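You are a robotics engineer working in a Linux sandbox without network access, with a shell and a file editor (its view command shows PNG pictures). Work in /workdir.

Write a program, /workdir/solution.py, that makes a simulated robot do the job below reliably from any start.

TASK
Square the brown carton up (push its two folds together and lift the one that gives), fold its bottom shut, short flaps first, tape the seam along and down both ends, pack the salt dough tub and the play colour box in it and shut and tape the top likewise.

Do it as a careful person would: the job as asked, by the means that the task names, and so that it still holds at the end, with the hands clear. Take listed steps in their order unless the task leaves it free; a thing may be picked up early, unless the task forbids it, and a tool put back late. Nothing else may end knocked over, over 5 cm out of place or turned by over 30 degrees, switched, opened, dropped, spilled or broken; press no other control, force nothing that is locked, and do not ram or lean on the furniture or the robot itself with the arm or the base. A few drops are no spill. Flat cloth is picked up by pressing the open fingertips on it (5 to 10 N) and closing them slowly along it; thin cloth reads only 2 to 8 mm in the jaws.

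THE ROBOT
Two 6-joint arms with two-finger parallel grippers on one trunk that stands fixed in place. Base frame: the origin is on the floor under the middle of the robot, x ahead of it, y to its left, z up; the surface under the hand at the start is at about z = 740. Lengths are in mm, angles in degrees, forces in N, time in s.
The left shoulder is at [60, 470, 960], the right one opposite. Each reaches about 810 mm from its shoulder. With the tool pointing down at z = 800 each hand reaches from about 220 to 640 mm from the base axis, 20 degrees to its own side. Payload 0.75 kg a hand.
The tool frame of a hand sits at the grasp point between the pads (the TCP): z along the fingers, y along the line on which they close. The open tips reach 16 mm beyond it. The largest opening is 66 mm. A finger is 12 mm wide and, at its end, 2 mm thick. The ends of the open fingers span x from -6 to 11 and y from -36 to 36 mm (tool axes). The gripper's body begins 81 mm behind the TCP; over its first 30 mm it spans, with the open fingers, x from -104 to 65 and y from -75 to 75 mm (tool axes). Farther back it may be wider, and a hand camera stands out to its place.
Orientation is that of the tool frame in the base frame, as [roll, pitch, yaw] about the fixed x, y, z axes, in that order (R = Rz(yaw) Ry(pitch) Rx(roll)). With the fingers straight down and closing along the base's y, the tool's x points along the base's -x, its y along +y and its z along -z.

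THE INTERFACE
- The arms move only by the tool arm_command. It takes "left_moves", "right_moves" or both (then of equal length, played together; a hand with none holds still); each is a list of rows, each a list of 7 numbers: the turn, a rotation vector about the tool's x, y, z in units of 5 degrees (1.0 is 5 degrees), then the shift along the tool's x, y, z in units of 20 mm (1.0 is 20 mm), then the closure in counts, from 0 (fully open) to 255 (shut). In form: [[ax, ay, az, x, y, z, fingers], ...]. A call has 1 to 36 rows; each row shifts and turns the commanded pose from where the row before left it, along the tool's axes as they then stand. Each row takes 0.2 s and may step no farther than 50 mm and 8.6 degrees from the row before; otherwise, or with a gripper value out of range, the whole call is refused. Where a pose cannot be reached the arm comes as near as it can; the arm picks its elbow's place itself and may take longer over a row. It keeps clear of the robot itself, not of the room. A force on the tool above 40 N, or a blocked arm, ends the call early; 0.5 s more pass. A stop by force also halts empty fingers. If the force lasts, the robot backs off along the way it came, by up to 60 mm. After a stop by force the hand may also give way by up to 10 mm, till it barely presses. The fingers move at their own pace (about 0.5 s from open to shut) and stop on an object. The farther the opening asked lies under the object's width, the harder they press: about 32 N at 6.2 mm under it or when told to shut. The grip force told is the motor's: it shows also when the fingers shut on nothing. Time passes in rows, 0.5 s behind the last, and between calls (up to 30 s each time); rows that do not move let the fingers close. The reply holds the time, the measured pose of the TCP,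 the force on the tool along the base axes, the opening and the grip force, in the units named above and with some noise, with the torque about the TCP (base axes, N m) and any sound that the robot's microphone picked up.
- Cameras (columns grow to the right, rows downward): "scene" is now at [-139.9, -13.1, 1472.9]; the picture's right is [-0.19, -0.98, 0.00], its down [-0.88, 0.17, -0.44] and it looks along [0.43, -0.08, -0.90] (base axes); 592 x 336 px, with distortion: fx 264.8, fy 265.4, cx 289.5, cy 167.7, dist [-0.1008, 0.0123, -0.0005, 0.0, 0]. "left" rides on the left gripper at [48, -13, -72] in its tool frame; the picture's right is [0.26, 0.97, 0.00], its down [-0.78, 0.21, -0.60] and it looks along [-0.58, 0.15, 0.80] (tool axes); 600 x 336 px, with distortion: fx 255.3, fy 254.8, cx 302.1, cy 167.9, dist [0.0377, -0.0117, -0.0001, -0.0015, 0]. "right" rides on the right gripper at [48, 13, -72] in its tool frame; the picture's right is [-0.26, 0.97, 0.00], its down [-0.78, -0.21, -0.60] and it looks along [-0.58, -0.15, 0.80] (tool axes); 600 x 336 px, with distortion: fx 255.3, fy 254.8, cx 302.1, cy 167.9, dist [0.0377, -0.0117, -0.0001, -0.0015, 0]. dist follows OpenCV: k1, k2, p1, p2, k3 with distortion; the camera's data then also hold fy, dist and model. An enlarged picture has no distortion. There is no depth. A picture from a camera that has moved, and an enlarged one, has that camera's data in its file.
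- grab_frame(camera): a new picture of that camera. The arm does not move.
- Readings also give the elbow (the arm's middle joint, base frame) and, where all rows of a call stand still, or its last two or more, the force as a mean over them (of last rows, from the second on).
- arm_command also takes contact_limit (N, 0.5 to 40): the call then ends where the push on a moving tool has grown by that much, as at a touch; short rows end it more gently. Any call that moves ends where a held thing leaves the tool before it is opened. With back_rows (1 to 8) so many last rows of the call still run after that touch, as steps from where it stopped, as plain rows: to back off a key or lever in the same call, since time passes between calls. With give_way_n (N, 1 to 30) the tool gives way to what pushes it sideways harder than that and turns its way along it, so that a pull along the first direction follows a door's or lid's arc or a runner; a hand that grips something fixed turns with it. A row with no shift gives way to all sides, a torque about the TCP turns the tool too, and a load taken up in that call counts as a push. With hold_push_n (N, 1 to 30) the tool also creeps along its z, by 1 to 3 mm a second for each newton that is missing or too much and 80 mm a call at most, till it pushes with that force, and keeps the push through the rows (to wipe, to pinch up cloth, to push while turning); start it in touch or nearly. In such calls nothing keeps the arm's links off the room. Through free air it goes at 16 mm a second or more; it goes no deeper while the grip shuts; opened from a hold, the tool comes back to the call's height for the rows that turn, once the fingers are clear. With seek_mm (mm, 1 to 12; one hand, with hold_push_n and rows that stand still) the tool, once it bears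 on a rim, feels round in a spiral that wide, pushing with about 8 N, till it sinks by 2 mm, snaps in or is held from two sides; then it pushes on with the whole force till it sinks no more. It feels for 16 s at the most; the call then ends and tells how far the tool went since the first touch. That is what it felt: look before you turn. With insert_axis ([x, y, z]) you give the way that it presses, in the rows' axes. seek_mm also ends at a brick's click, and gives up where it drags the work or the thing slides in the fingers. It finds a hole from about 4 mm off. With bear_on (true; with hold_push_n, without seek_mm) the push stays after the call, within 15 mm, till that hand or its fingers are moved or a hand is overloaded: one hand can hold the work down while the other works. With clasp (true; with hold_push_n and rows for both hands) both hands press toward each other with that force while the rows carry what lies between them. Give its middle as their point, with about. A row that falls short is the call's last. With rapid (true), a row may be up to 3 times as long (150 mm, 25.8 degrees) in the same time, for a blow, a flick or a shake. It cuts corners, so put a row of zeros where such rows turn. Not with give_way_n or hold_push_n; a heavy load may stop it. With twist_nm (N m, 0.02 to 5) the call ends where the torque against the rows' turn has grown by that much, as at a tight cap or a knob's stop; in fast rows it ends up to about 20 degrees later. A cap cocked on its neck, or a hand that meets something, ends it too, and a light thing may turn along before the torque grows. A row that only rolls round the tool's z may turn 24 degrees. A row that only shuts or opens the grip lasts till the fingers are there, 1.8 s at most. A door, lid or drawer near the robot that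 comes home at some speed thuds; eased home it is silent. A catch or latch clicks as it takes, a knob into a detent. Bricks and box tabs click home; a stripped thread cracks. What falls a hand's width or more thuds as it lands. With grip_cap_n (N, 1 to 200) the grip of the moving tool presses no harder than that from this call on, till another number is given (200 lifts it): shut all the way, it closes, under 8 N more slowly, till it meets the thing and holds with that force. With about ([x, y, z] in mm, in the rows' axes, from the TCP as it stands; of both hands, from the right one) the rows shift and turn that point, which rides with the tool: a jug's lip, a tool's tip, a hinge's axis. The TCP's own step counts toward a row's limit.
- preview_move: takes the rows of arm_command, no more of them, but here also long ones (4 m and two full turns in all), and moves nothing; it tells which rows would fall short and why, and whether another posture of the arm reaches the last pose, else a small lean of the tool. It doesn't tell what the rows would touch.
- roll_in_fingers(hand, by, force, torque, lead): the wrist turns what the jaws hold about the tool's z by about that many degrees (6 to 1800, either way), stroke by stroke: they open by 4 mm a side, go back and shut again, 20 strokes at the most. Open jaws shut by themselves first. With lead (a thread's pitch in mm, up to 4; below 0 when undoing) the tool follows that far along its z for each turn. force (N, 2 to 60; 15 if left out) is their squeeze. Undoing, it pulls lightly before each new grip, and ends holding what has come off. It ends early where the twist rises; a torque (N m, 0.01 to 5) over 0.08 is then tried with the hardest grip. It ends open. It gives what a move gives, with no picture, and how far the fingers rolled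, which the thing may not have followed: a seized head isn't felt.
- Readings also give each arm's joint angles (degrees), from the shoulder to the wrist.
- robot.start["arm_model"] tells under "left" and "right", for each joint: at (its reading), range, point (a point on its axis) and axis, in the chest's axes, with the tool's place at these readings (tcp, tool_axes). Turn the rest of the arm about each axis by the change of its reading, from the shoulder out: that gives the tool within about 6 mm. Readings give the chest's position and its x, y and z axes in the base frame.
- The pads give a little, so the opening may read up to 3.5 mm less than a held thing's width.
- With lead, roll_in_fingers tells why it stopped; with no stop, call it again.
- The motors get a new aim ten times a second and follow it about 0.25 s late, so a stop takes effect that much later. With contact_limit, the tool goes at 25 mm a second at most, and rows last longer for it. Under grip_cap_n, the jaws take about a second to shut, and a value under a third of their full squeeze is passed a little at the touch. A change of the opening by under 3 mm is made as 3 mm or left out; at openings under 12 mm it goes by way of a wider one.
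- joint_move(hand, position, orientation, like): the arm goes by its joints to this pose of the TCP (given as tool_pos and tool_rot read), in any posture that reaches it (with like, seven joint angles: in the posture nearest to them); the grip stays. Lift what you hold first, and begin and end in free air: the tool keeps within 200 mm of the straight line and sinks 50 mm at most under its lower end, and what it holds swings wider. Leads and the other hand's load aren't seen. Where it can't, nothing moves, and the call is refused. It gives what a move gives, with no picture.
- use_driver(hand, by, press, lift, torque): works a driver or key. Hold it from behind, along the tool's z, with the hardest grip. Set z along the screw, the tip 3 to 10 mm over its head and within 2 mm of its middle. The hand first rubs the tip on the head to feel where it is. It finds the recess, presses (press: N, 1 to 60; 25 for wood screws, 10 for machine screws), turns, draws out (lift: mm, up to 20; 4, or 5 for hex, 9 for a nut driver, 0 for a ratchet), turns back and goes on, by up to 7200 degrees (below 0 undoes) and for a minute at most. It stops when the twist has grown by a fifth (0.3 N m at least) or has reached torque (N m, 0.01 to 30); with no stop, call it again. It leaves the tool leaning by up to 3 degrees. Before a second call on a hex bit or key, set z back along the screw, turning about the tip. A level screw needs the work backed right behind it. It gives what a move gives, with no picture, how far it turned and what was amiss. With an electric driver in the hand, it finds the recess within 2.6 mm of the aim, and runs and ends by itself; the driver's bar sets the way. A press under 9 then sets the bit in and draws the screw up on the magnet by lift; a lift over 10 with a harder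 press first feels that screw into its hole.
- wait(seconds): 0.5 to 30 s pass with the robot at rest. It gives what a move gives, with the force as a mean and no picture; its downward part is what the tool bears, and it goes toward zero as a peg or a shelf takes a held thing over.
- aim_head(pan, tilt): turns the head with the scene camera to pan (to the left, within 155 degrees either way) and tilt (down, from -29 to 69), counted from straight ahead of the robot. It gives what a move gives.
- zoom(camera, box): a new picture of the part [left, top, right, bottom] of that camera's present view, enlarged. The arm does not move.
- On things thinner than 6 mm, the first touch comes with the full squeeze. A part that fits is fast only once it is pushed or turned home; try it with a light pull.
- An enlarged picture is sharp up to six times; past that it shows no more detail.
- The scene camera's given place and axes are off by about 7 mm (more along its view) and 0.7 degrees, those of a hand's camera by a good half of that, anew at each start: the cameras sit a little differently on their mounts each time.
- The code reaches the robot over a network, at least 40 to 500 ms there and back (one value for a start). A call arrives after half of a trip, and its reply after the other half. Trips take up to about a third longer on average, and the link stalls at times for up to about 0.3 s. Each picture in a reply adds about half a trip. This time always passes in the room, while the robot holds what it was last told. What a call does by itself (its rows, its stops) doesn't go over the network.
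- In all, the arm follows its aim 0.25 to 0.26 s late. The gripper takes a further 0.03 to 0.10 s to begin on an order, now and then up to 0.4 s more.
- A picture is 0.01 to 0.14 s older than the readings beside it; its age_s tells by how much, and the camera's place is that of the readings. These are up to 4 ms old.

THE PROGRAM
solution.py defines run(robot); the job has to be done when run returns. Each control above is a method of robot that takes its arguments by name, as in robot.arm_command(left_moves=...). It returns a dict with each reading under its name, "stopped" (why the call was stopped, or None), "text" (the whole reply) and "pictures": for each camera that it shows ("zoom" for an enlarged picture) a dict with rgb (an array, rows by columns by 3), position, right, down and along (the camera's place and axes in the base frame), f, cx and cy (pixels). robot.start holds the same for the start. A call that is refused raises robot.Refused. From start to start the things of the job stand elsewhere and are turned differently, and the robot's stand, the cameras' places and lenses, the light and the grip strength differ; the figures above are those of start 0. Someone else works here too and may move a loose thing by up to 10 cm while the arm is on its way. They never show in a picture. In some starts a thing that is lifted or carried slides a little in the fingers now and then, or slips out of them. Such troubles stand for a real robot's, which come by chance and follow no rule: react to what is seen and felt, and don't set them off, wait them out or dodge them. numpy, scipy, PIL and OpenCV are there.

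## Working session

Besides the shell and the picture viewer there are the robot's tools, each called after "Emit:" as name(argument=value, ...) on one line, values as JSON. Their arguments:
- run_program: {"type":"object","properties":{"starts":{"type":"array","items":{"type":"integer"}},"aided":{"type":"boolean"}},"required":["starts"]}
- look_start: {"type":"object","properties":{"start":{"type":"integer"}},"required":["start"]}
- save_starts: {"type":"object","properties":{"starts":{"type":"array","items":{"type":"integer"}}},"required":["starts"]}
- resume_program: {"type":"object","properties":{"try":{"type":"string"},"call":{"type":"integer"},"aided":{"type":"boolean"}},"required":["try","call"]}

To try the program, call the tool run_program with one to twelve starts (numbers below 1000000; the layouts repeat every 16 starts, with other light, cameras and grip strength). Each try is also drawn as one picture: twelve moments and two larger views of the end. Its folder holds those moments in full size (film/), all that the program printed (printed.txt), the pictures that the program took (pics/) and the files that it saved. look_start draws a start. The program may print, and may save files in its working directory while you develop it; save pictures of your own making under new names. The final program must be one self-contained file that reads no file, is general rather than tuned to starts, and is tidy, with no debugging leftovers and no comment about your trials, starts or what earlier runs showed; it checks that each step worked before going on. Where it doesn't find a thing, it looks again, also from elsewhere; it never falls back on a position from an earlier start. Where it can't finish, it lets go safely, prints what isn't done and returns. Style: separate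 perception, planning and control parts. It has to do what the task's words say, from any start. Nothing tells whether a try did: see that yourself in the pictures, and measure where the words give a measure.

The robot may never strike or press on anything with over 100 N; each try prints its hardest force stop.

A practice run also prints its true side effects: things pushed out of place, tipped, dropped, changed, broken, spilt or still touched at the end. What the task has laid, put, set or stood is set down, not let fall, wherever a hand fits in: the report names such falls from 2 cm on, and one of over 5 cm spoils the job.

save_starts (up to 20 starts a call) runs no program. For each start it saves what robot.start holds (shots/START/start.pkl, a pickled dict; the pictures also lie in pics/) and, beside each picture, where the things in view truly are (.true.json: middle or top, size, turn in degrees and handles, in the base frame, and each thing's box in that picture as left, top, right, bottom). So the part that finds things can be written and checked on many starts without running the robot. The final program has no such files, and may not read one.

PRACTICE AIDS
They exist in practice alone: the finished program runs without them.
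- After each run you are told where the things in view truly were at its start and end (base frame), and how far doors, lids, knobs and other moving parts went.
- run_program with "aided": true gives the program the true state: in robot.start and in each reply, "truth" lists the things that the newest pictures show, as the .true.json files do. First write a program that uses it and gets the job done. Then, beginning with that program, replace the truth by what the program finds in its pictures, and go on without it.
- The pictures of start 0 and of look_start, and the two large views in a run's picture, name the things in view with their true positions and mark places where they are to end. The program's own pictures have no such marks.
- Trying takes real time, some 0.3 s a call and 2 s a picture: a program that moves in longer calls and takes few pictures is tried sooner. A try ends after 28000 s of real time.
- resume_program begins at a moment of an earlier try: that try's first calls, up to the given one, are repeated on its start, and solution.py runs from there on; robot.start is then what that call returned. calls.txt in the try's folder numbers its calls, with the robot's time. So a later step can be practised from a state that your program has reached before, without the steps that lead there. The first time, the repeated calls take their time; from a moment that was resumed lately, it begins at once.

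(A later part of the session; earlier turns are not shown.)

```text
truly, at the start (base frame, mm): brown carton middle [486.0, -39.0, 742.0], turned -114.0 degrees; salt dough tub middle [358.0, 200.0, 771.0], turned 104.0 degrees; brown carton inside top [447.0, -22.0, 813.0], turned -114.0 degrees; play colour box middle [471.0, 240.0, 765.0], turned -55.0 degrees; brown carton back bottom flap middle [352.0, -132.0, 751.0], turned to 0.0 degrees (shut 90.0, open 0.0); brown carton back wall middle [428.0, -167.0, 751.0], turned to 178.0 degrees (shut 90.0, open 0.0); brown carton front bottom flap middle [409.0, -5.0, 742.0], turned to 0.0 degrees (shut 90.0, open 0.0); brown carton left bottom flap middle [425.0, 21.0, 748.0], turned to 0.0 degrees (shut 90.0, open 0.0); brown carton back top flap middle [505.0, -201.0, 751.0], turned to 0.0 degrees (shut 90.0, open 0.0); pin cap middle [473.0, 450.0, 749.0], turned 90.0 degrees; noodle die middle [378.0, 450.0, 747.0], turned 90.0 degrees; brown carton left wall middle [498.0, -12.0, 748.0], turned to 2.0 degrees (shut 90.0, open 0.0); press piston middle [578.0, 445.0, 777.0], turned 90.0 degrees; brown carton front top flap middle [562.0, -73.0, 742.0], turned to 0.0 degrees (shut 90.0, open 0.0); brown carton left top flap middle [571.0, -44.0, 748.0], turned to 0.0 degrees (shut 90.0, open 0.0); lever knob middle [483.0, 540.0, 757.0], turned 90.0 degrees
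truly, at the end (base frame, mm): brown carton middle [420.0, -62.0, 790.0], turned -46.0 degrees; noodle die middle [378.0, 450.0, 747.0], turned 90.0 degrees; brown carton right top flap middle [415.0, -162.0, 834.0], turned to 90.1 degrees (shut 90.0, open 0.0); brown carton back top flap middle [346.0, -141.0, 838.0], turned to 90.2 degrees (shut 90.0, open 0.0); pin cap middle [473.0, 450.0, 749.0], turned 90.0 degrees; brown carton back wall middle [321.0, -166.0, 790.0], turned to 92.4 degrees (shut 90.0, open 0.0); brown carton right wall middle [441.0, -187.0, 790.0], turned to 87.6 degrees (shut 90.0, open 0.0); red tape gun middle [529.0, -357.0, 769.0], turned 21.0 degrees; star die middle [388.0, 540.0, 747.0], turned 90.0 degrees; lever knob middle [483.0, 540.0, 757.0], turned 90.0 degrees; brown carton front top flap middle [394.0, -87.0, 838.0], turned to 90.3 degrees (shut 90.0, open 0.0); press piston middle [578.0, 445.0, 777.0], turned 90.0 degrees; brown carton left top flap middle [325.0, -66.0, 834.0], turned to 90.0 degrees (shut 90.0, open 0.0); press barrel middle [588.0, 535.0, 775.0], turned 90.0 degrees; brown carton left wall middle [299.0, -41.0, 790.0], turned to 87.6 degrees (shut 90.0, open 0.0)
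truly, parts that move: brown carton back bottom flap turns from 90 (shut) to 0 (open) degrees: 0 at the start, -7.2 to 90.4 on the way, 90 at the end; brown carton back wall turns from 90 (shut) to 0 (open) degrees: 178 at the start, 45 to 178 on the way, 92.4 at the end; brown carton front bottom flap turns from 90 (shut) to 0 (open) degrees: 0 at the start, -3.9 to 90.4 on the way, 90 at the end; brown carton left bottom flap turns from 90 (shut) to 0 (open) degrees: 0 at the start, -0.8 to 97.5 on the way, 89.7 at the end; brown carton back top flap turns from 90 (shut) to 0 (open) degrees: 0 at the start, -2.4 to 90.4 on the way, 90.2 at the end; brown carton left wall turns from 90 (shut) to 0 (open) degrees: 2 at the start, 2 to 135 on the way, 87.6 at the end; brown carton front top flap turns from 90 (shut) to 0 (open) degrees: 0 at the start, -1.7 to 90.4 on the way, 90.3 at the end; brown carton left top flap turns from 90 (shut) to 0 (open) degrees: 0 at the start, -1.3 to 92.3 on the way, 90 at the end
The carton is packed, and taped at the bottom and the top.

start 1016: the program ran to its end; ended at 968 s after 572 calls; force stops 0; side effects: none; picture: runs/169_start1016/film.png
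truly, at the start (base frame, mm): brown carton middle [483.0, -60.0, 742.0], turned -67.0 degrees; salt dough tub middle [392.0, 213.0, 771.0], turned 165.0 degrees; brown carton inside top [444.0, -77.0, 813.0], turned -67.0 degrees; play colour box middle [493.0, 262.0, 765.0], turned 35.0 degrees; brown carton left bottom flap middle [397.0, -63.0, 748.0], turned to 0.0 degrees (shut 90.0, open 0.0); brown carton front bottom flap middle [405.0, -93.0, 742.0], turned to 0.0 degrees (shut 90.0, open 0.0); brown carton left wall middle [471.0, -33.0, 748.0], turned to 2.0 degrees (shut 90.0, open 0.0); brown carton back bottom flap middle [459.0, -222.0, 751.0], turned to 0.0 degrees (shut 90.0, open 0.0); noodle die middle [378.0, 350.0, 747.0], turned 90.0 degrees; pin cap middle [473.0, 350.0, 749.0], turned 90.0 degrees; brown carton left top flap middle [545.0, -2.0, 748.0], turned to 0.0 degrees (shut 90.0, open 0.0); brown carton back wall middle [536.0, -190.0, 751.0], turned to 178.0 degrees (shut 90.0, open 0.0); brown carton front top flap middle [560.0, -28.0, 742.0], turned to 0.0 degrees (shut 90.0, open 0.0); press piston middle [578.0, 345.0, 777.0], turned 90.0 degrees; star die middle [388.0, 440.0, 747.0], turned 90.0 degrees; lever knob middle [483.0, 440.0, 757.0], turned 90.0 degrees
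truly, at the end (base frame, mm): brown carton middle [416.0, -67.0, 790.0], turned -46.0 degrees; noodle die middle [378.0, 350.0, 747.0], turned 90.0 degrees; star die middle [388.0, 440.0, 747.0], turned 90.0 degrees; pin cap middle [473.0, 350.0, 749.0], turned 90.0 degrees; brown carton right top flap middle [410.0, -165.0, 834.0], turned to 90.0 degrees (shut 90.0, open 0.0); brown carton back top flap middle [339.0, -143.0, 838.0], turned to 90.2 degrees (shut 90.0, open 0.0); lever knob middle [483.0, 440.0, 757.0], turned 90.0 degrees; brown carton back wall middle [313.0, -167.0, 790.0], turned to 90.9 degrees (shut 90.0, open 0.0); brown carton right wall middle [434.0, -191.0, 790.0], turned to 89.1 degrees (shut 90.0, open 0.0); red tape gun middle [524.0, -431.0, 769.0], turned -5.0 degrees; press piston middle [578.0, 345.0, 777.0], turned 90.0 degrees; brown carton front top flap middle [390.0, -92.0, 838.0], turned to 90.3 degrees (shut 90.0, open 0.0); press barrel middle [588.0, 435.0, 775.0], turned 90.0 degrees; brown carton left top flap middle [319.0, -69.0, 834.0], turned to 90.0 degrees (shut 90.0, open 0.0); press stand middle [535.0, 565.0, 837.0], turned -90.0 degrees; brown carton left wall middle [294.0, -43.0, 790.0], turned to 89.1 degrees (shut 90.0, open 0.0)
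truly, parts that move: brown carton left bottom flap turns from 90 (shut) to 0 (open) degrees: 0 at the start, -1.1 to 95 on the way, 89.7 at the end; brown carton front bottom flap turns from 90 (shut) to 0 (open) degrees: 0 at the start, -3.9 to 90.4 on the way, 90 at the end; brown carton left wall turns from 90 (shut) to 0 (open) degrees: 2 at the start, 2 to 135 on the way, 89.1 at the end; brown carton back bottom flap turns from 90 (shut) to 0 (open) degrees: 0 at the start, -8.4 to 90.4 on the way, 90 at the end; brown carton left top flap turns from 90 (shut) to 0 (open) degrees: 0 at the start, -1 to 90.9 on the way, 90 at the end; brown carton back wall turns from 90 (shut) to 0 (open) degrees: 178 at the start, 45 to 178 on the way, 90.9 at the end; brown carton front top flap turns from 90 (shut) to 0 (open) degrees: 0 at the start, -0.8 to 90.3 on the way, 90.3 at the end; brown carton back top flap turns from 90 (shut) to 0 (open) degrees: 0 at the start, -0.9 to 90.3 on the way, 90.2 at the end
The carton is packed, and taped at the bottom and the top.

start 1017: the program ran to its end; ended at 1052 s after 600 calls; force stops 0; side effects: none; picture: runs/169_start1017/film.png
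truly, at the start (base frame, mm): brown carton middle [283.0, -87.0, 742.0], turned -88.0 degrees; salt dough tub middle [347.0, 111.0, 771.0], turned 157.0 degrees; brown carton inside top [241.0, -89.0, 813.0], turned -88.0 degrees; play colour box middle [456.0, 36.0, 765.0], turned -143.0 degrees; brown carton back top flap middle [372.0, -224.0, 751.0], turned to 0.0 degrees (shut 90.0, open 0.0); carton leaflet middle [645.0, -233.0, 873.0], turned -90.0 degrees; brown carton back wall middle [289.0, -227.0, 751.0], turned to 178.0 degrees (shut 90.0, open 0.0); pin cap middle [373.0, 250.0, 749.0], turned 90.0 degrees; noodle die middle [278.0, 250.0, 747.0], turned 90.0 degrees; press piston middle [478.0, 245.0, 777.0], turned 90.0 degrees; brown carton left top flap middle [362.0, -54.0, 748.0], turned to 0.0 degrees (shut 90.0, open 0.0); brown carton left wall middle [282.0, -57.0, 748.0], turned to 2.0 degrees (shut 90.0, open 0.0); brown carton front top flap middle [367.0, -84.0, 742.0], turned to 0.0 degrees (shut 90.0, open 0.0); brown carton back bottom flap middle [205.0, -230.0, 751.0], turned to 0.0 degrees (shut 90.0, open 0.0); brown carton left bottom flap middle [202.0, -60.0, 748.0], turned to 0.0 degrees (shut 90.0, open 0.0); lever knob middle [383.0, 340.0, 757.0], turned 90.0 degrees
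truly, at the end (base frame, mm): brown carton middle [399.0, -67.0, 790.0], turned -48.0 degrees; lever knob middle [383.0, 340.0, 757.0], turned 90.0 degrees; star die middle [288.0, 340.0, 747.0], turned 90.0 degrees; pin cap middle [373.0, 250.0, 749.0], turned 90.0 degrees; press barrel middle [488.0, 335.0, 775.0], turned 90.0 degrees; noodle die middle [278.0, 250.0, 747.0], turned 90.0 degrees; press stand middle [436.0, 465.0, 837.0], turned -90.0 degrees; press piston middle [478.0, 245.0, 777.0], turned 90.0 degrees; brown carton right top flap middle [391.0, -167.0, 834.0], turned to 90.0 degrees (shut 90.0, open 0.0); brown carton back top flap middle [323.0, -143.0, 838.0], turned to 90.2 degrees (shut 90.0, open 0.0); brown carton right wall middle [416.0, -193.0, 790.0], turned to 87.9 degrees (shut 90.0, open 0.0); brown carton back wall middle [296.0, -167.0, 790.0], turned to 92.1 degrees (shut 90.0, open 0.0); red tape gun middle [447.0, -594.0, 769.0], turned 9.0 degrees; pivot pin middle [393.0, 595.0, 780.0], turned 90.0 degrees; brown carton front top flap middle [373.0, -91.0, 838.0], turned to 90.3 degrees (shut 90.0, open 0.0); pin block middle [393.0, 595.0, 762.0], turned -90.0 degrees
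truly, parts that move: brown carton back top flap turns from 90 (shut) to 0 (open) degrees: 0 at the start, -1.1 to 90.4 on the way, 90.2 at the end; brown carton back wall turns from 90 (shut) to 0 (open) degrees: 178 at the start, 45 to 178 on the way, 92.1 at the end; brown carton left top flap turns from 90 (shut) to 0 (open) degrees: 0 at the start, -0.9 to 95.1 on the way, 90 at the end; brown carton left wall turns from 90 (shut) to 0 (open) degrees: 2 at the start, 2 to 135 on the way, 87.9 at the end; brown carton front top flap turns from 90 (shut) to 0 (open) degrees: 0 at the start, -2.6 to 90.4 on the way, 90.3 at the end; brown carton back bottom flap turns from 90 (shut) to 0 (open) degrees: 0 at the start, -11 to 90.4 on the way, 90 at the end; brown carton left bottom flap turns from 90 (shut) to 0 (open) degrees: 0 at the start, -1.1 to 98.3 on the way, 89.7 at the end; brown carton front bottom flap turns from 90 (shut) to 0 (open) degrees: 0 at the start, -1.1 to 90.4 on the way, 90 at the end
The carton is packed, and taped at the bottom and the top.

start 1018: the program ran to its end; ended at 1202 s after 600 calls; force stops 0; side effects: none; picture: runs/169_start1018/film.png
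truly, at the start (base frame, mm): brown carton middle [365.0, -69.0, 742.0], turned -111.0 degrees; salt dough tub middle [327.0, 167.0, 771.0], turned 158.0 degrees; brown carton inside top [326.0, -54.0, 813.0], turned -111.0 degrees; play colour box middle [461.0, 174.0, 765.0], turned 99.0 degrees; brown carton left wall middle [376.0, -41.0, 748.0], turned to 2.0 degrees (shut 90.0, open 0.0); brown carton back wall middle [315.0, -199.0, 751.0], turned to 178.0 degrees (shut 90.0, open 0.0); brown carton left bottom flap middle [301.0, -12.0, 748.0], turned to 0.0 degrees (shut 90.0, open 0.0); brown carton front bottom flap middle [287.0, -39.0, 742.0], turned to 0.0 degrees (shut 90.0, open 0.0); brown carton back bottom flap middle [237.0, -169.0, 751.0], turned to 0.0 degrees (shut 90.0, open 0.0); brown carton left top flap middle [451.0, -69.0, 748.0], turned to 0.0 degrees (shut 90.0, open 0.0); brown carton front top flap middle [443.0, -99.0, 742.0], turned to 0.0 degrees (shut 90.0, open 0.0); brown carton back top flap middle [393.0, -230.0, 751.0], turned to 0.0 degrees (shut 90.0, open 0.0); noodle die middle [278.0, 400.0, 747.0], turned 90.0 degrees; pin cap middle [373.0, 400.0, 749.0], turned 90.0 degrees; red tape gun middle [417.0, -396.0, 769.0], turned 27.0 degrees; press piston middle [478.0, 395.0, 777.0], turned 90.0 degrees
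truly, at the end (base frame, mm): brown carton middle [393.0, -61.0, 790.0], turned -47.0 degrees; red tape gun middle [425.0, -393.0, 769.0], turned 26.0 degrees; pin cap middle [373.0, 400.0, 749.0], turned 90.0 degrees; noodle die middle [278.0, 400.0, 747.0], turned 90.0 degrees; press piston middle [478.0, 395.0, 777.0], turned 90.0 degrees; lever knob middle [383.0, 490.0, 757.0], turned 90.0 degrees; star die middle [288.0, 490.0, 747.0], turned 90.0 degrees; brown carton right top flap middle [387.0, -161.0, 834.0], turned to 90.0 degrees (shut 90.0, open 0.0); brown carton back top flap middle [318.0, -139.0, 838.0], turned to 90.1 degrees (shut 90.0, open 0.0); brown carton right wall middle [412.0, -187.0, 790.0], turned to 87.7 degrees (shut 90.0, open 0.0); press barrel middle [488.0, 485.0, 775.0], turned 90.0 degrees; brown carton back wall middle [292.0, -163.0, 790.0], turned to 92.3 degrees (shut 90.0, open 0.0); brown carton front top flap middle [367.0, -85.0, 838.0], turned to 90.3 degrees (shut 90.0, open 0.0); press stand middle [436.0, 615.0, 837.0], turned -90.0 degrees; brown carton left top flap middle [299.0, -63.0, 834.0], turned to 90.0 degrees (shut 90.0, open 0.0); dough press leaflet middle [697.0, 425.0, 873.0], turned -90.0 degrees
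truly, parts that move: brown carton left wall turns from 90 (shut) to 0 (open) degrees: 2 at the start, 2 to 135 on the way, 87.7 at the end; brown carton back wall turns from 90 (shut) to 0 (open) degrees: 178 at the start, 45 to 178 on the way, 92.3 at the end; brown carton left bottom flap turns from 90 (shut) to 0 (open) degrees: 0 at the start, -0.6 to 96.8 on the way, 89.7 at the end; brown carton front bottom flap turns from 90 (shut) to 0 (open) degrees: 0 at the start, -0.2 to 90.4 on the way, 90 at the end; brown carton back bottom flap turns from 90 (shut) to 0 (open) degrees: 0 at the start, -11.9 to 90.4 on the way, 90 at the end; brown carton left top flap turns from 90 (shut) to 0 (open) degrees: 0 at the start, -1 to 96.4 on the way, 90 at the end; brown carton front top flap turns from 90 (shut) to 0 (open) degrees: 0 at the start, -1.7 to 90.4 on the way, 90.3 at the end; brown carton back top flap turns from 90 (shut) to 0 (open) degrees: 0 at the start, -2.2 to 90.4 on the way, 90.1 at the end
The carton is packed, and taped at the bottom and the top.

start 1019: the program ran to its end; ended at 1078 s after 623 calls; force stops 0; side effects: none; picture: runs/169_start1019/film.png
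truly, at the start (base frame, mm): brown carton middle [403.0, -195.0, 742.0], turned -90.0 degrees; salt dough tub middle [414.0, 79.0, 771.0], turned 88.0 degrees; brown carton inside top [361.0, -195.0, 813.0], turned -90.0 degrees; play colour box middle [519.0, -40.0, 765.0], turned -175.0 degrees; brown carton back bottom flap middle [319.0, -335.0, 751.0], turned to 0.0 degrees (shut 90.0, open 0.0); brown carton back wall middle [403.0, -335.0, 751.0], turned to 178.0 degrees (shut 90.0, open 0.0); brown carton back top flap middle [487.0, -335.0, 751.0], turned to 0.0 degrees (shut 90.0, open 0.0); brown carton front bottom flap middle [319.0, -195.0, 742.0], turned to 0.0 degrees (shut 90.0, open 0.0); brown carton left bottom flap middle [323.0, -165.0, 748.0], turned to 0.0 degrees (shut 90.0, open 0.0); brown carton left wall middle [403.0, -165.0, 748.0], turned to 2.0 degrees (shut 90.0, open 0.0); red tape gun middle [442.0, -571.0, 769.0], turned 10.0 degrees; brown carton front top flap middle [487.0, -195.0, 742.0], turned to 0.0 degrees (shut 90.0, open 0.0); brown carton left top flap middle [483.0, -165.0, 748.0], turned to 0.0 degrees (shut 90.0, open 0.0); noodle die middle [328.0, 250.0, 747.0], turned 90.0 degrees; pin cap middle [423.0, 250.0, 749.0], turned 90.0 degrees; press piston middle [528.0, 245.0, 777.0], turned 90.0 degrees
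truly, at the end (base frame, mm): brown carton middle [393.0, -65.0, 790.0], turned -47.0 degrees; star die middle [338.0, 340.0, 747.0], turned 90.0 degrees; lever knob middle [433.0, 340.0, 757.0], turned 90.0 degrees; noodle die middle [328.0, 250.0, 747.0], turned 90.0 degrees; pin cap middle [423.0, 250.0, 749.0], turned 90.0 degrees; brown carton right top flap middle [387.0, -166.0, 834.0], turned to 90.0 degrees (shut 90.0, open 0.0); brown carton back top flap middle [318.0, -143.0, 838.0], turned to 90.2 degrees (shut 90.0, open 0.0); press barrel middle [538.0, 335.0, 775.0], turned 90.0 degrees; press stand middle [486.0, 465.0, 837.0], turned -90.0 degrees; brown carton right wall middle [413.0, -191.0, 790.0], turned to 87.8 degrees (shut 90.0, open 0.0); red tape gun middle [450.0, -568.0, 769.0], turned 9.0 degrees; brown carton back wall middle [292.0, -168.0, 790.0], turned to 92.2 degrees (shut 90.0, open 0.0); press piston middle [528.0, 245.0, 777.0], turned 90.0 degrees; pivot pin middle [443.0, 595.0, 780.0], turned 90.0 degrees; brown carton front top flap middle [367.0, -90.0, 838.0], turned to 90.3 degrees (shut 90.0, open 0.0); catch dish middle [328.0, 590.0, 751.0], turned 90.0 degrees
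truly, parts that move: brown carton back bottom flap turns from 90 (shut) to 0 (open) degrees: 0 at the start, -10.2 to 90.4 on the way, 90 at the end; brown carton back wall turns from 90 (shut) to 0 (open) degrees: 178 at the start, 45 to 178 on the way, 92.2 at the end; brown carton back top flap turns from 90 (shut) to 0 (open) degrees: 0 at the start, -2.3 to 90.3 on the way, 90.2 at the end; brown carton front bottom flap turns from 90 (shut) to 0 (open) degrees: 0 at the start, -3.5 to 90.5 on the way, 90 at the end; brown carton left bottom flap turns from 90 (shut) to 0 (open) degrees: 0 at the start, -0.9 to 101 on the way, 89.7 at the end; brown carton left wall turns from 90 (shut) to 0 (open) degrees: 2 at the start, 2 to 135 on the way, 87.8 at the end; brown carton front top flap turns from 90 (shut) to 0 (open) degrees: 0 at the start, -2.6 to 90.3 on the way, 90.3 at the end; brown carton left top flap turns from 90 (shut) to 0 (open) degrees: 0 at the start, -1 to 90.9 on the way, 90 at the end
The carton is packed, and taped at the bottom and the top.

start 1020: the program ran to its end; ended at 947 s after 606 calls; force stops 0; side effects: none; picture: runs/169_start1020/film.png
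truly, at the start (base frame, mm): salt dough tub middle [442.0, 196.0, 771.0], turned 13.0 degrees; brown carton inside top [361.0, 5.0, 813.0], turned -90.0 degrees; play colour box middle [466.0, 296.0, 765.0], turned -91.0 degrees; brown carton back bottom flap middle [319.0, -135.0, 751.0], turned to 0.0 degrees (shut 90.0, open 0.0); brown carton back wall middle [403.0, -135.0, 751.0], turned to 178.0 degrees (shut 90.0, open 0.0); brown carton front bottom flap middle [319.0, 5.0, 742.0], turned to 0.0 degrees (shut 90.0, open 0.0); brown carton left bottom flap middle [323.0, 35.0, 748.0], turned to 0.0 degrees (shut 90.0, open 0.0); press piston middle [528.0, 445.0, 777.0], turned 90.0 degrees; pin cap middle [423.0, 450.0, 749.0], turned 90.0 degrees; brown carton left wall middle [403.0, 35.0, 748.0], turned to 2.0 degrees (shut 90.0, open 0.0); brown carton back top flap middle [487.0, -135.0, 751.0], turned to 0.0 degrees (shut 90.0, open 0.0); noodle die middle [328.0, 450.0, 747.0], turned 90.0 degrees; brown carton front top flap middle [487.0, 5.0, 742.0], turned to 0.0 degrees (shut 90.0, open 0.0); brown carton left top flap middle [483.0, 35.0, 748.0], turned to 0.0 degrees (shut 90.0, open 0.0); press barrel middle [538.0, 535.0, 775.0], turned 90.0 degrees; lever knob middle [433.0, 540.0, 757.0], turned 90.0 degrees
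truly, at the end (base frame, mm): brown carton middle [396.0, -66.0, 790.0], turned -46.0 degrees; noodle die middle [328.0, 450.0, 747.0], turned 90.0 degrees; red tape gun middle [454.0, -380.0, 769.0], turned 0.0 degrees; pin cap middle [423.0, 450.0, 749.0], turned 90.0 degrees; brown carton right top flap middle [390.0, -166.0, 834.0], turned to 90.0 degrees (shut 90.0, open 0.0); brown carton back top flap middle [321.0, -145.0, 838.0], turned to 90.2 degrees (shut 90.0, open 0.0); brown carton right wall middle [416.0, -191.0, 790.0], turned to 87.7 degrees (shut 90.0, open 0.0); brown carton back wall middle [296.0, -169.0, 790.0], turned to 92.3 degrees (shut 90.0, open 0.0); star die middle [338.0, 540.0, 747.0], turned 90.0 degrees; press piston middle [528.0, 445.0, 777.0], turned 90.0 degrees; lever knob middle [433.0, 540.0, 757.0], turned 90.0 degrees; brown carton front top flap middle [370.0, -91.0, 838.0], turned to 90.3 degrees (shut 90.0, open 0.0); press barrel middle [538.0, 535.0, 775.0], turned 90.0 degrees; brown carton left top flap middle [301.0, -69.0, 834.0], turned to 90.0 degrees (shut 90.0, open 0.0); brown carton left wall middle [275.0, -44.0, 790.0], turned to 87.7 degrees (shut 90.0, open 0.0); press stand middle [486.0, 665.0, 837.0], turned -90.0 degrees
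truly, parts that move: brown carton back bottom flap turns from 90 (shut) to 0 (open) degrees: 0 at the start, -9.7 to 90.4 on the way, 90 at the end; brown carton back wall turns from 90 (shut) to 0 (open) degrees: 178 at the start, 45 to 178 on the way, 92.3 at the end; brown carton front bottom flap turns from 90 (shut) to 0 (open) degrees: 0 at the start, -1.7 to 90.4 on the way, 90 at the end; brown carton left bottom flap turns from 90 (shut) to 0 (open) degrees: 0 at the start, -1.1 to 99.1 on the way, 89.7 at the end; brown carton left wall turns from 90 (shut) to 0 (open) degrees: 2 at the start, 2 to 135 on the way, 87.7 at the end; brown carton back top flap turns from 90 (shut) to 0 (open) degrees: 0 at the start, -1.5 to 90.3 on the way, 90.2 at the end; brown carton front top flap turns from 90 (shut) to 0 (open) degrees: 0 at the start, -1.4 to 90.3 on the way, 90.3 at the end; brown carton left top flap turns from 90 (shut) to 0 (open) degrees: 0 at the start, -0.7 to 94.4 on the way, 90 at the end
The carton is packed, and taped at the bottom and the top.

start 1021: the program ran to its end; ended at 1316 s after 727 calls; force stops 0; side effects: none; picture: runs/169_start1021/film.png
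truly, at the start (base frame, mm): salt dough tub middle [321.0, 33.0, 771.0], turned 117.0 degrees; brown carton inside top [434.0, -142.0, 813.0], turned -115.0 degrees; play colour box middle [523.0, 30.0, 765.0], turned 80.0 degrees; brown carton back bottom flap middle [337.0, -252.0, 751.0], turned to 0.0 degrees (shut 90.0, open 0.0); brown carton back wall middle [413.0, -287.0, 751.0], turned to 178.0 degrees (shut 90.0, open 0.0); brown carton front bottom flap middle [396.0, -125.0, 742.0], turned to 0.0 degrees (shut 90.0, open 0.0); brown carton left bottom flap middle [412.0, -99.0, 748.0], turned to 0.0 degrees (shut 90.0, open 0.0); brown carton left wall middle [485.0, -133.0, 748.0], turned to 2.0 degrees (shut 90.0, open 0.0); brown carton back top flap middle [489.0, -322.0, 751.0], turned to 0.0 degrees (shut 90.0, open 0.0); brown carton front top flap middle [548.0, -195.0, 742.0], turned to 0.0 degrees (shut 90.0, open 0.0); brown carton left top flap middle [557.0, -166.0, 748.0], turned to 0.0 degrees (shut 90.0, open 0.0); red tape gun middle [448.0, -500.0, 769.0], turned 3.0 degrees; noodle die middle [328.0, 300.0, 747.0], turned 90.0 degrees; carton leaflet middle [757.0, -316.0, 873.0], turned -95.0 degrees; pin cap middle [423.0, 300.0, 749.0], turned 90.0 degrees
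truly, at the end (base frame, mm): brown carton middle [397.0, -62.0, 790.0], turned -46.0 degrees; noodle die middle [328.0, 300.0, 747.0], turned 90.0 degrees; star die middle [338.0, 390.0, 747.0], turned 90.0 degrees; lever knob middle [433.0, 390.0, 757.0], turned 90.0 degrees; pin cap middle [423.0, 300.0, 749.0], turned 90.0 degrees; red tape gun middle [452.0, -500.0, 769.0], turned 1.0 degrees; brown carton right top flap middle [393.0, -162.0, 834.0], turned to 90.7 degrees (shut 90.0, open 0.0); brown carton back top flap middle [324.0, -142.0, 838.0], turned to 90.1 degrees (shut 90.0, open 0.0); press piston middle [528.0, 295.0, 777.0], turned 90.0 degrees; press barrel middle [538.0, 385.0, 775.0], turned 90.0 degrees; brown carton right wall middle [419.0, -187.0, 790.0], turned to 87.6 degrees (shut 90.0, open 0.0); brown carton back wall middle [298.0, -167.0, 790.0], turned to 92.4 degrees (shut 90.0, open 0.0); press stand middle [486.0, 515.0, 837.0], turned -90.0 degrees; brown carton front top flap middle [371.0, -87.0, 838.0], turned to 90.3 degrees (shut 90.0, open 0.0); brown carton left top flap middle [302.0, -66.0, 834.0], turned to 90.0 degrees (shut 90.0, open 0.0); pivot pin middle [443.0, 645.0, 780.0], turned 90.0 degrees
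truly, parts that move: brown carton back bottom flap turns from 90 (shut) to 0 (open) degrees: 0 at the start, -9 to 90.4 on the way, 90 at the end; brown carton back wall turns from 90 (shut) to 0 (open) degrees: 178 at the start, 45 to 178 on the way, 92.4 at the end; brown carton front bottom flap turns from 90 (shut) to 0 (open) degrees: 0 at the start, -1.2 to 90.4 on the way, 90 at the end; brown carton left bottom flap turns from 90 (shut) to 0 (open) degrees: 0 at the start, -1.3 to 100.2 on the way, 89.7 at the end; brown carton left wall turns from 90 (shut) to 0 (open) degrees: 2 at the start, 2 to 135 on the way, 87.6 at the end; brown carton back top flap turns from 90 (shut) to 0 (open) degrees: 0 at the start, -0.9 to 90.4 on the way, 90.1 at the end; brown carton front top flap turns from 90 (shut) to 0 (open) degrees: 0 at the start, -2.1 to 90.4 on the way, 90.3 at the end; brown carton left top flap turns from 90 (shut) to 0 (open) degrees: 0 at the start, -1.3 to 93.2 on the way, 90 at the end
The carton is packed, and taped at the bottom and the top.

start 1022: the program ran to its end; ended at 1071 s after 655 calls; force stops 0; side effects: none; picture: runs/169_start1022/film.png
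truly, at the start (base frame, mm): salt dough tub middle [338.0, 45.0, 771.0], turned -177.0 degrees; brown carton inside top [455.0, -120.0, 813.0], turned -139.0 degrees; play colour box middle [340.0, 219.0, 765.0], turned -21.0 degrees; brown carton back wall middle [376.0, -244.0, 751.0], turned to 178.0 degrees (shut 90.0, open 0.0); brown carton back bottom flap middle [321.0, -180.0, 751.0], turned to 0.0 degrees (shut 90.0, open 0.0); brown carton back top flap middle [431.0, -307.0, 751.0], turned to 0.0 degrees (shut 90.0, open 0.0); brown carton left bottom flap middle [453.0, -72.0, 748.0], turned to 0.0 degrees (shut 90.0, open 0.0); brown carton front bottom flap middle [427.0, -89.0, 742.0], turned to 0.0 degrees (shut 90.0, open 0.0); brown carton left wall middle [505.0, -133.0, 748.0], turned to 2.0 degrees (shut 90.0, open 0.0); noodle die middle [328.0, 350.0, 747.0], turned 90.0 degrees; brown carton front top flap middle [537.0, -216.0, 742.0], turned to 0.0 degrees (shut 90.0, open 0.0); pin cap middle [423.0, 350.0, 749.0], turned 90.0 degrees; brown carton left top flap middle [557.0, -193.0, 748.0], turned to 0.0 degrees (shut 90.0, open 0.0); red tape gun middle [469.0, -436.0, 769.0], turned -1.0 degrees; press piston middle [528.0, 345.0, 777.0], turned 90.0 degrees; star die middle [338.0, 440.0, 747.0], turned 90.0 degrees
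truly, at the end (base frame, mm): brown carton middle [395.0, -68.0, 790.0], turned -46.0 degrees; noodle die middle [328.0, 350.0, 747.0], turned 90.0 degrees; pin cap middle [423.0, 350.0, 749.0], turned 90.0 degrees; star die middle [338.0, 440.0, 747.0], turned 90.0 degrees; lever knob middle [433.0, 440.0, 757.0], turned 90.0 degrees; red tape gun middle [474.0, -440.0, 769.0], turned -4.0 degrees; brown carton right top flap middle [390.0, -168.0, 834.0], turned to 90.0 degrees (shut 90.0, open 0.0); brown carton back top flap middle [322.0, -147.0, 838.0], turned to 90.2 degrees (shut 90.0, open 0.0); press piston middle [528.0, 345.0, 777.0], turned 90.0 degrees; brown carton right wall middle [416.0, -193.0, 790.0], turned to 87.5 degrees (shut 90.0, open 0.0); brown carton back wall middle [296.0, -172.0, 790.0], turned to 92.5 degrees (shut 90.0, open 0.0); press barrel middle [538.0, 435.0, 775.0], turned 90.0 degrees; brown carton front top flap middle [370.0, -93.0, 838.0], turned to 90.3 degrees (shut 90.0, open 0.0); press stand middle [485.0, 565.0, 837.0], turned -90.0 degrees; brown carton left top flap middle [301.0, -71.0, 834.0], turned to 90.0 degrees (shut 90.0, open 0.0); brown carton left wall middle [275.0, -46.0, 790.0], turned to 87.5 degrees (shut 90.0, open 0.0)
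truly, parts that move: brown carton back wall turns from 90 (shut) to 0 (open) degrees: 178 at the start, 45 to 178 on the way, 92.5 at the end; brown carton back bottom flap turns from 90 (shut) to 0 (open) degrees: 0 at the start, -10.3 to 90.4 on the way, 90 at the end; brown carton back top flap turns from 90 (shut) to 0 (open) degrees: 0 at the start, -1.8 to 90.3 on the way, 90.2 at the end; brown carton left bottom flap turns from 90 (shut) to 0 (open) degrees: 0 at the start, -0.6 to 100.5 on the way, 89.7 at the end; brown carton front bottom flap turns from 90 (shut) to 0 (open) degrees: 0 at the start, -1.6 to 90.4 on the way, 90 at the end; brown carton left wall turns from 90 (shut) to 0 (open) degrees: 2 at the start, 2 to 135 on the way, 87.5 at the end; brown carton front top flap turns from 90 (shut) to 0 (open) degrees: 0 at the start, -1.5 to 90.3 on the way, 90.3 at the end; brown carton left top flap turns from 90 (shut) to 0 (open) degrees: 0 at the start, -0.5 to 93 on the way, 90 at the end
The carton is packed, and taped at the bottom and the top.

start 1023: the program ran to its end; ended at 1050 s after 586 calls; force stops 0; side effects: none; picture: runs/169_start1023/film.png
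truly, at the start (base frame, mm): salt dough tub middle [492.0, 74.0, 771.0], turned 126.0 degrees; brown carton inside top [471.0, -101.0, 813.0], turned -101.0 degrees; play colour box middle [373.0, 150.0, 765.0], turned -126.0 degrees; brown carton back bottom flap middle [404.0, -230.0, 751.0], turned to 0.0 degrees (shut 90.0, open 0.0); brown carton left bottom flap middle [439.0, -64.0, 748.0], turned to 0.0 degrees (shut 90.0, open 0.0); brown carton front bottom flap middle [430.0, -93.0, 742.0], turned to 0.0 degrees (shut 90.0, open 0.0); brown carton back wall middle [486.0, -246.0, 751.0], turned to 178.0 degrees (shut 90.0, open 0.0); brown carton left wall middle [518.0, -79.0, 748.0], turned to 2.0 degrees (shut 90.0, open 0.0); noodle die middle [378.0, 350.0, 747.0], turned 90.0 degrees; pin cap middle [473.0, 350.0, 749.0], turned 90.0 degrees; brown carton back top flap middle [568.0, -262.0, 751.0], turned to 0.0 degrees (shut 90.0, open 0.0); brown carton front top flap middle [595.0, -124.0, 742.0], turned to 0.0 degrees (shut 90.0, open 0.0); brown carton left top flap middle [596.0, -94.0, 748.0], turned to 0.0 degrees (shut 90.0, open 0.0); red tape gun middle [473.0, -427.0, 769.0], turned 20.0 degrees; press piston middle [578.0, 345.0, 777.0], turned 90.0 degrees; star die middle [388.0, 440.0, 747.0], turned 90.0 degrees
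truly, at the end (base frame, mm): brown carton middle [415.0, -64.0, 790.0], turned -46.0 degrees; noodle die middle [378.0, 350.0, 747.0], turned 90.0 degrees; star die middle [388.0, 440.0, 747.0], turned 90.0 degrees; red tape gun middle [479.0, -424.0, 769.0], turned 20.0 degrees; pin cap middle [473.0, 350.0, 749.0], turned 90.0 degrees; brown carton right top flap middle [410.0, -164.0, 833.0], turned to 91.2 degrees (shut 90.0, open 0.0); lever knob middle [483.0, 440.0, 757.0], turned 90.0 degrees; brown carton back top flap middle [341.0, -142.0, 838.0], turned to 90.2 degrees (shut 90.0, open 0.0); brown carton back wall middle [315.0, -167.0, 790.0], turned to 92.3 degrees (shut 90.0, open 0.0); brown carton right wall middle [436.0, -189.0, 790.0], turned to 87.7 degrees (shut 90.0, open 0.0); press piston middle [578.0, 345.0, 777.0], turned 90.0 degrees; press barrel middle [588.0, 435.0, 775.0], turned 90.0 degrees; brown carton front top flap middle [389.0, -88.0, 838.0], turned to 90.3 degrees (shut 90.0, open 0.0); brown carton left top flap middle [320.0, -67.0, 834.0], turned to 90.0 degrees (shut 90.0, open 0.0); press stand middle [536.0, 565.0, 837.0], turned -90.0 degrees; brown carton left wall middle [295.0, -42.0, 790.0], turned to 87.7 degrees (shut 90.0, open 0.0)
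truly, parts that move: brown carton back bottom flap turns from 90 (shut) to 0 (open) degrees: 0 at the start, -10.4 to 90.4 on the way, 90 at the end; brown carton left bottom flap turns from 90 (shut) to 0 (open) degrees: 0 at the start, -0.7 to 101.5 on the way, 89.7 at the end; brown carton front bottom flap turns from 90 (shut) to 0 (open) degrees: 0 at the start, -1.6 to 90.4 on the way, 90 at the end; brown carton back wall turns from 90 (shut) to 0 (open) degrees: 178 at the start, 45 to 178 on the way, 92.3 at the end; brown carton left wall turns from 90 (shut) to 0 (open) degrees: 2 at the start, 2 to 135 on the way, 87.7 at the end; brown carton back top flap turns from 90 (shut) to 0 (open) degrees: 0 at the start, -1.1 to 90.4 on the way, 90.2 at the end; brown carton front top flap turns from 90 (shut) to 0 (open) degrees: 0 at the start, -1.1 to 90.4 on the way, 90.3 at the end; brown carton left top flap turns from 90 (shut) to 0 (open) degrees: 0 at the start, -1 to 94.4 on the way, 90 at the end
The carton is packed, and taped at the bottom and the top.
```

```bash
cd /workdir && cat dev/verify.py && python3 dev/verify.py 169_start1012 169_start1013 169_start1014 169_start1015 169_start1016 169_start1017 && cp view/m.png view/v1.png && python3 dev/verify.py 169_start1018 169_start1019 169_start1020 169_start1021 169_start1022 169_start1023 && cp view/m.png view/v2.png; ls runs/169_start1012; cat runs/169_start1021/printed.txt | head -20
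```

```text
"""verify.py prefixes: one row per unaided run: bottom seam, its two ends, contents, top seam, its two ends"""
import sys,glob,os,cv2,numpy as np
rows=[]
for d in sorted(d for p in sys.argv[1:] for d in glob.glob(f'/workdir/runs/{p}*')):
    P={int(os.path.basename(f).split('_')[0]):f for f in glob.glob(d+'/pics/*.png')}; N=sorted(P)
    nxt=dict(zip(N,N[1:]+[0])); pairs=[n for n in N if n>100 and P[n].endswith('left.png') and nxt[n]-n<3 and P.get(nxt[n],'').endswith('right.png')]
    lefts=[n for n in N if pairs and n>pairs[0] and P[n].endswith('left.png') and n not in pairs]
    if not pairs or not lefts: print(d,'incomplete'); continue
    bottom=max(n for n in pairs if n<lefts[0]); top=pairs[-1]
    def both(n):
        h=cv2.cvtColor(cv2.imread(P[n]),cv2.COLOR_BGR2HSV)[60:280,150:450].astype(int)
        return min(((abs(h[...,0]-26)<7)&(h[...,1]>140)&(h[...,2]>70)).sum(),((abs(h[...,0]-138)<16)&(h[...,1]>70)).sum())
    inside=max((n for n in N if any(m<n<min(top,m+40) for m in lefts) and 'zoom' in P[n]),key=both)
    prev=lambda n:max(m for m in N if m<n)
    ims=[cv2.resize(cv2.imread(P[n]),(216,122),interpolation=cv2.INTER_AREA) for n in (prev(bottom),bottom,nxt[bottom],inside,prev(top),top,nxt[top])]
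    cv2.putText(ims[0],d.split('start')[-1],(2,14),0,.5,(0,255,255),1,cv2.LINE_AA); rows.append(np.hstack(ims))
    print(os.path.basename(d),pairs,'single left pictures',lefts)
cv2.imwrite('/workdir/view/m.png',np.vstack(rows))
169_start1012 [335, 629] single left pictures [411, 438]
169_start1013 [384, 664] single left pictures [458, 482, 484]
169_start1014 [314, 612] single left pictures [387, 425]
169_start1015 [378, 692] single left pictures [481, 505]
169_start1016 [339, 620] single left pictures [412, 437]
169_start1017 [348, 651] single left pictures [420, 446, 466]
169_start1018 [348, 654] single left pictures [421, 438, 460]
169_start1019 [372, 674] single left pictures [450, 490]
169_start1020 [320, 655] single left pictures [423, 449, 465]
169_start1021 [465, 783] single left pictures [568, 594]
169_start1022 [385, 707] single left pictures [464, 501, 519]
169_start1023 [349, 637] single left pictures [420, 448]
calls.txt
film
film.png
pics
printed.txt
solution.py
The carton is packed, and taped at the bottom and the top.
```

View /workdir/view/v1.png

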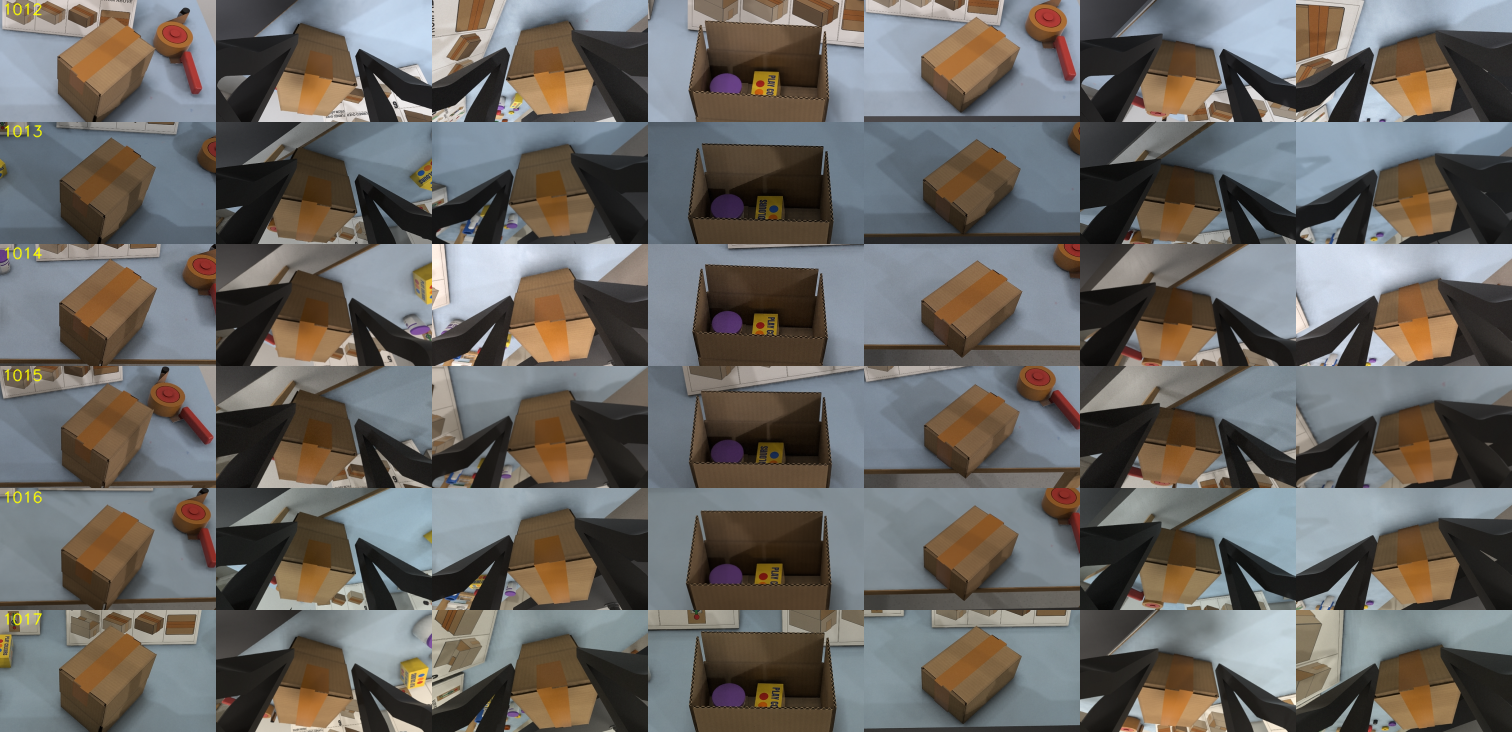

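View /workdir/view/v2.png

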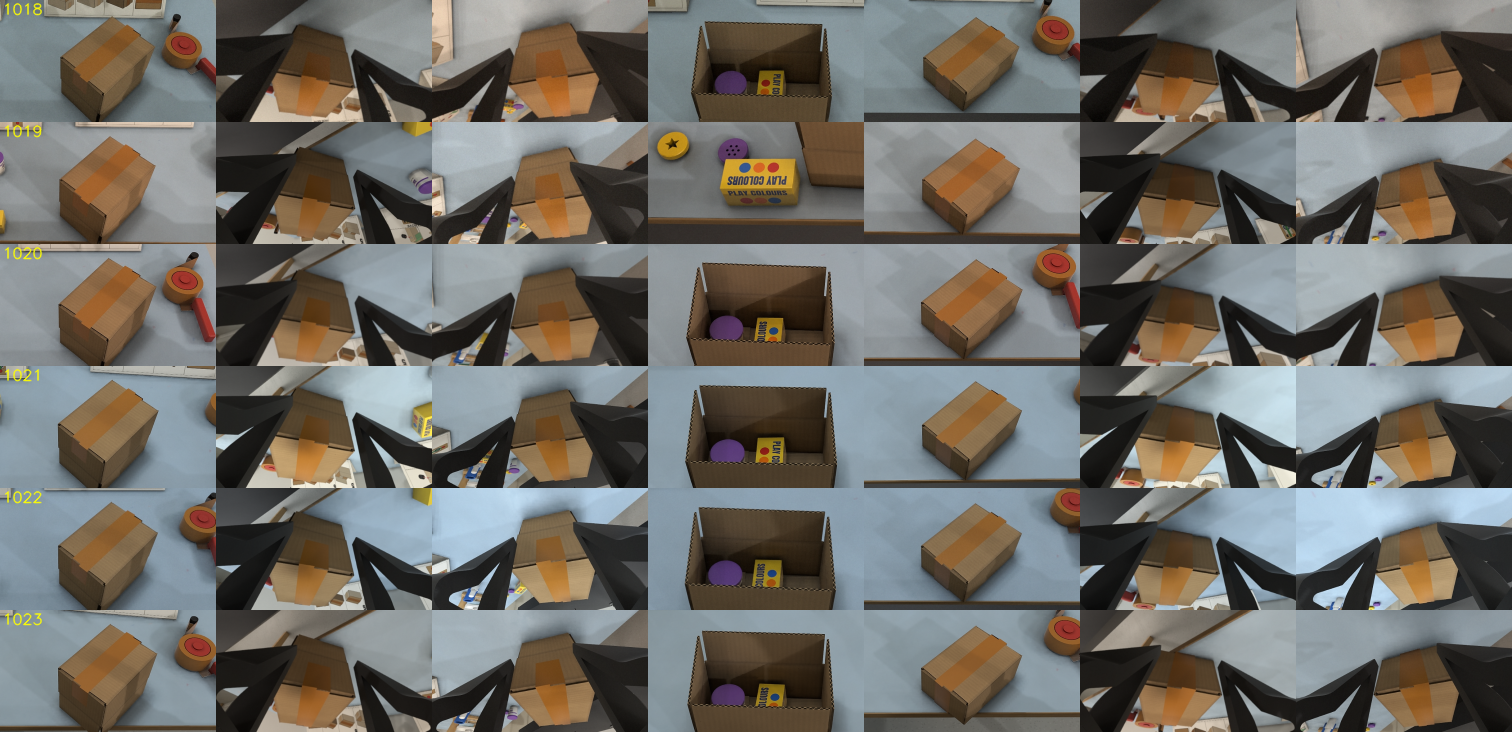

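```bash
cd /workdir && cmp solution.py bak/solution_169.py && cmp solution.py runs/169_start1012/solution.py && echo same; head -c 1200 runs/169_start1021/calls.txt; echo; ls runs/169_start1019/pics/*.png | sed 's/.*\///' | awk -F_ '$1>470 && $1<560' | tr '\n' ' '; echo; for d in runs/169_start10*; do echo "$d: $(grep -i -c 'thud\|left the\|leaves\|lost\|slip' $d/calls.txt)"; done
```

```text
same
1 2.6 s joint_move
2 4.9 s joint_move
3 6.3 s aim_head
4 6.7 s zoom
5 7.2 s zoom
6 7.7 s zoom
7 8.2 s zoom
8 11.1 s joint_move
9 11.4 s grab_frame
10 13.5 s joint_move
11 13.9 s grab_frame
12 17.9 s joint_move
13 18.3 s grab_frame
14 20.7 s joint_move
15 21.0 s grab_frame
16 23.6 s joint_move
17 24.0 s grab_frame
18 26.7 s joint_move
19 27.1 s grab_frame
20 29.4 s joint_move
21 29.8 s grab_frame
22 31.5 s joint_move
23 31.8 s grab_frame
24 34.9 s joint_move
25 37.6 s joint_move
26 38.0 s grab_frame
27 40.1 s joint_move
28 40.4 s grab_frame
29 44.5 s joint_move
30 44.9 s grab_frame
31 47.2 s joint_move
32 47.6 s grab_frame
33 50.2 s joint_move
34 50.6 s grab_frame
35 53.3 s joint_move
36 53.6 s grab_frame
37 56.0 s joint_move
38 56.4 s grab_frame
39 58.1 s joint_move
40 58.4 s grab_frame
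41 61.5 s joint_move
42 73.7 s grab_frame
43 74.2 s zoom
44 74.8 s zoom
45 75.3 s zoom
46 75.9 s zoom
47 76.4 s zoom
48 77.0 s zoom
49 77.5 s zoom
50 78.1 s zoom
51 78.7 s grab_frame
52 79.2 s zoom
53 79.7 s zoom
54 80.2 s zoom
55 82.4 s joint_move
56 84.2 s joint_move
57 84.6 s zoom
58 85.1 s zoom
59 88.8 s arm_command
60 89.2 s grab_frame
61 91.0 s arm_command
62 93.7 s arm_command
63 95.4 s arm_c
472_zoom.png 473_zoom.png 474_zoom.png 475_zoom.png 476_zoom.png 487_zoom.png 490_left.png 496_zoom.png 508_zoom.png 509_zoom.png 510_zoom.png 522_zoom.png 548_zoom.png 
runs/169_start1012: 0
runs/169_start1013: 0
runs/169_start1014: 0
runs/169_start1015: 0
runs/169_start1016: 0
runs/169_start1017: 0
runs/169_start1018: 0
runs/169_start1019: 0
runs/169_start1020: 0
runs/169_start1021: 0
runs/169_start1022: 0
runs/169_start1023: 0
```

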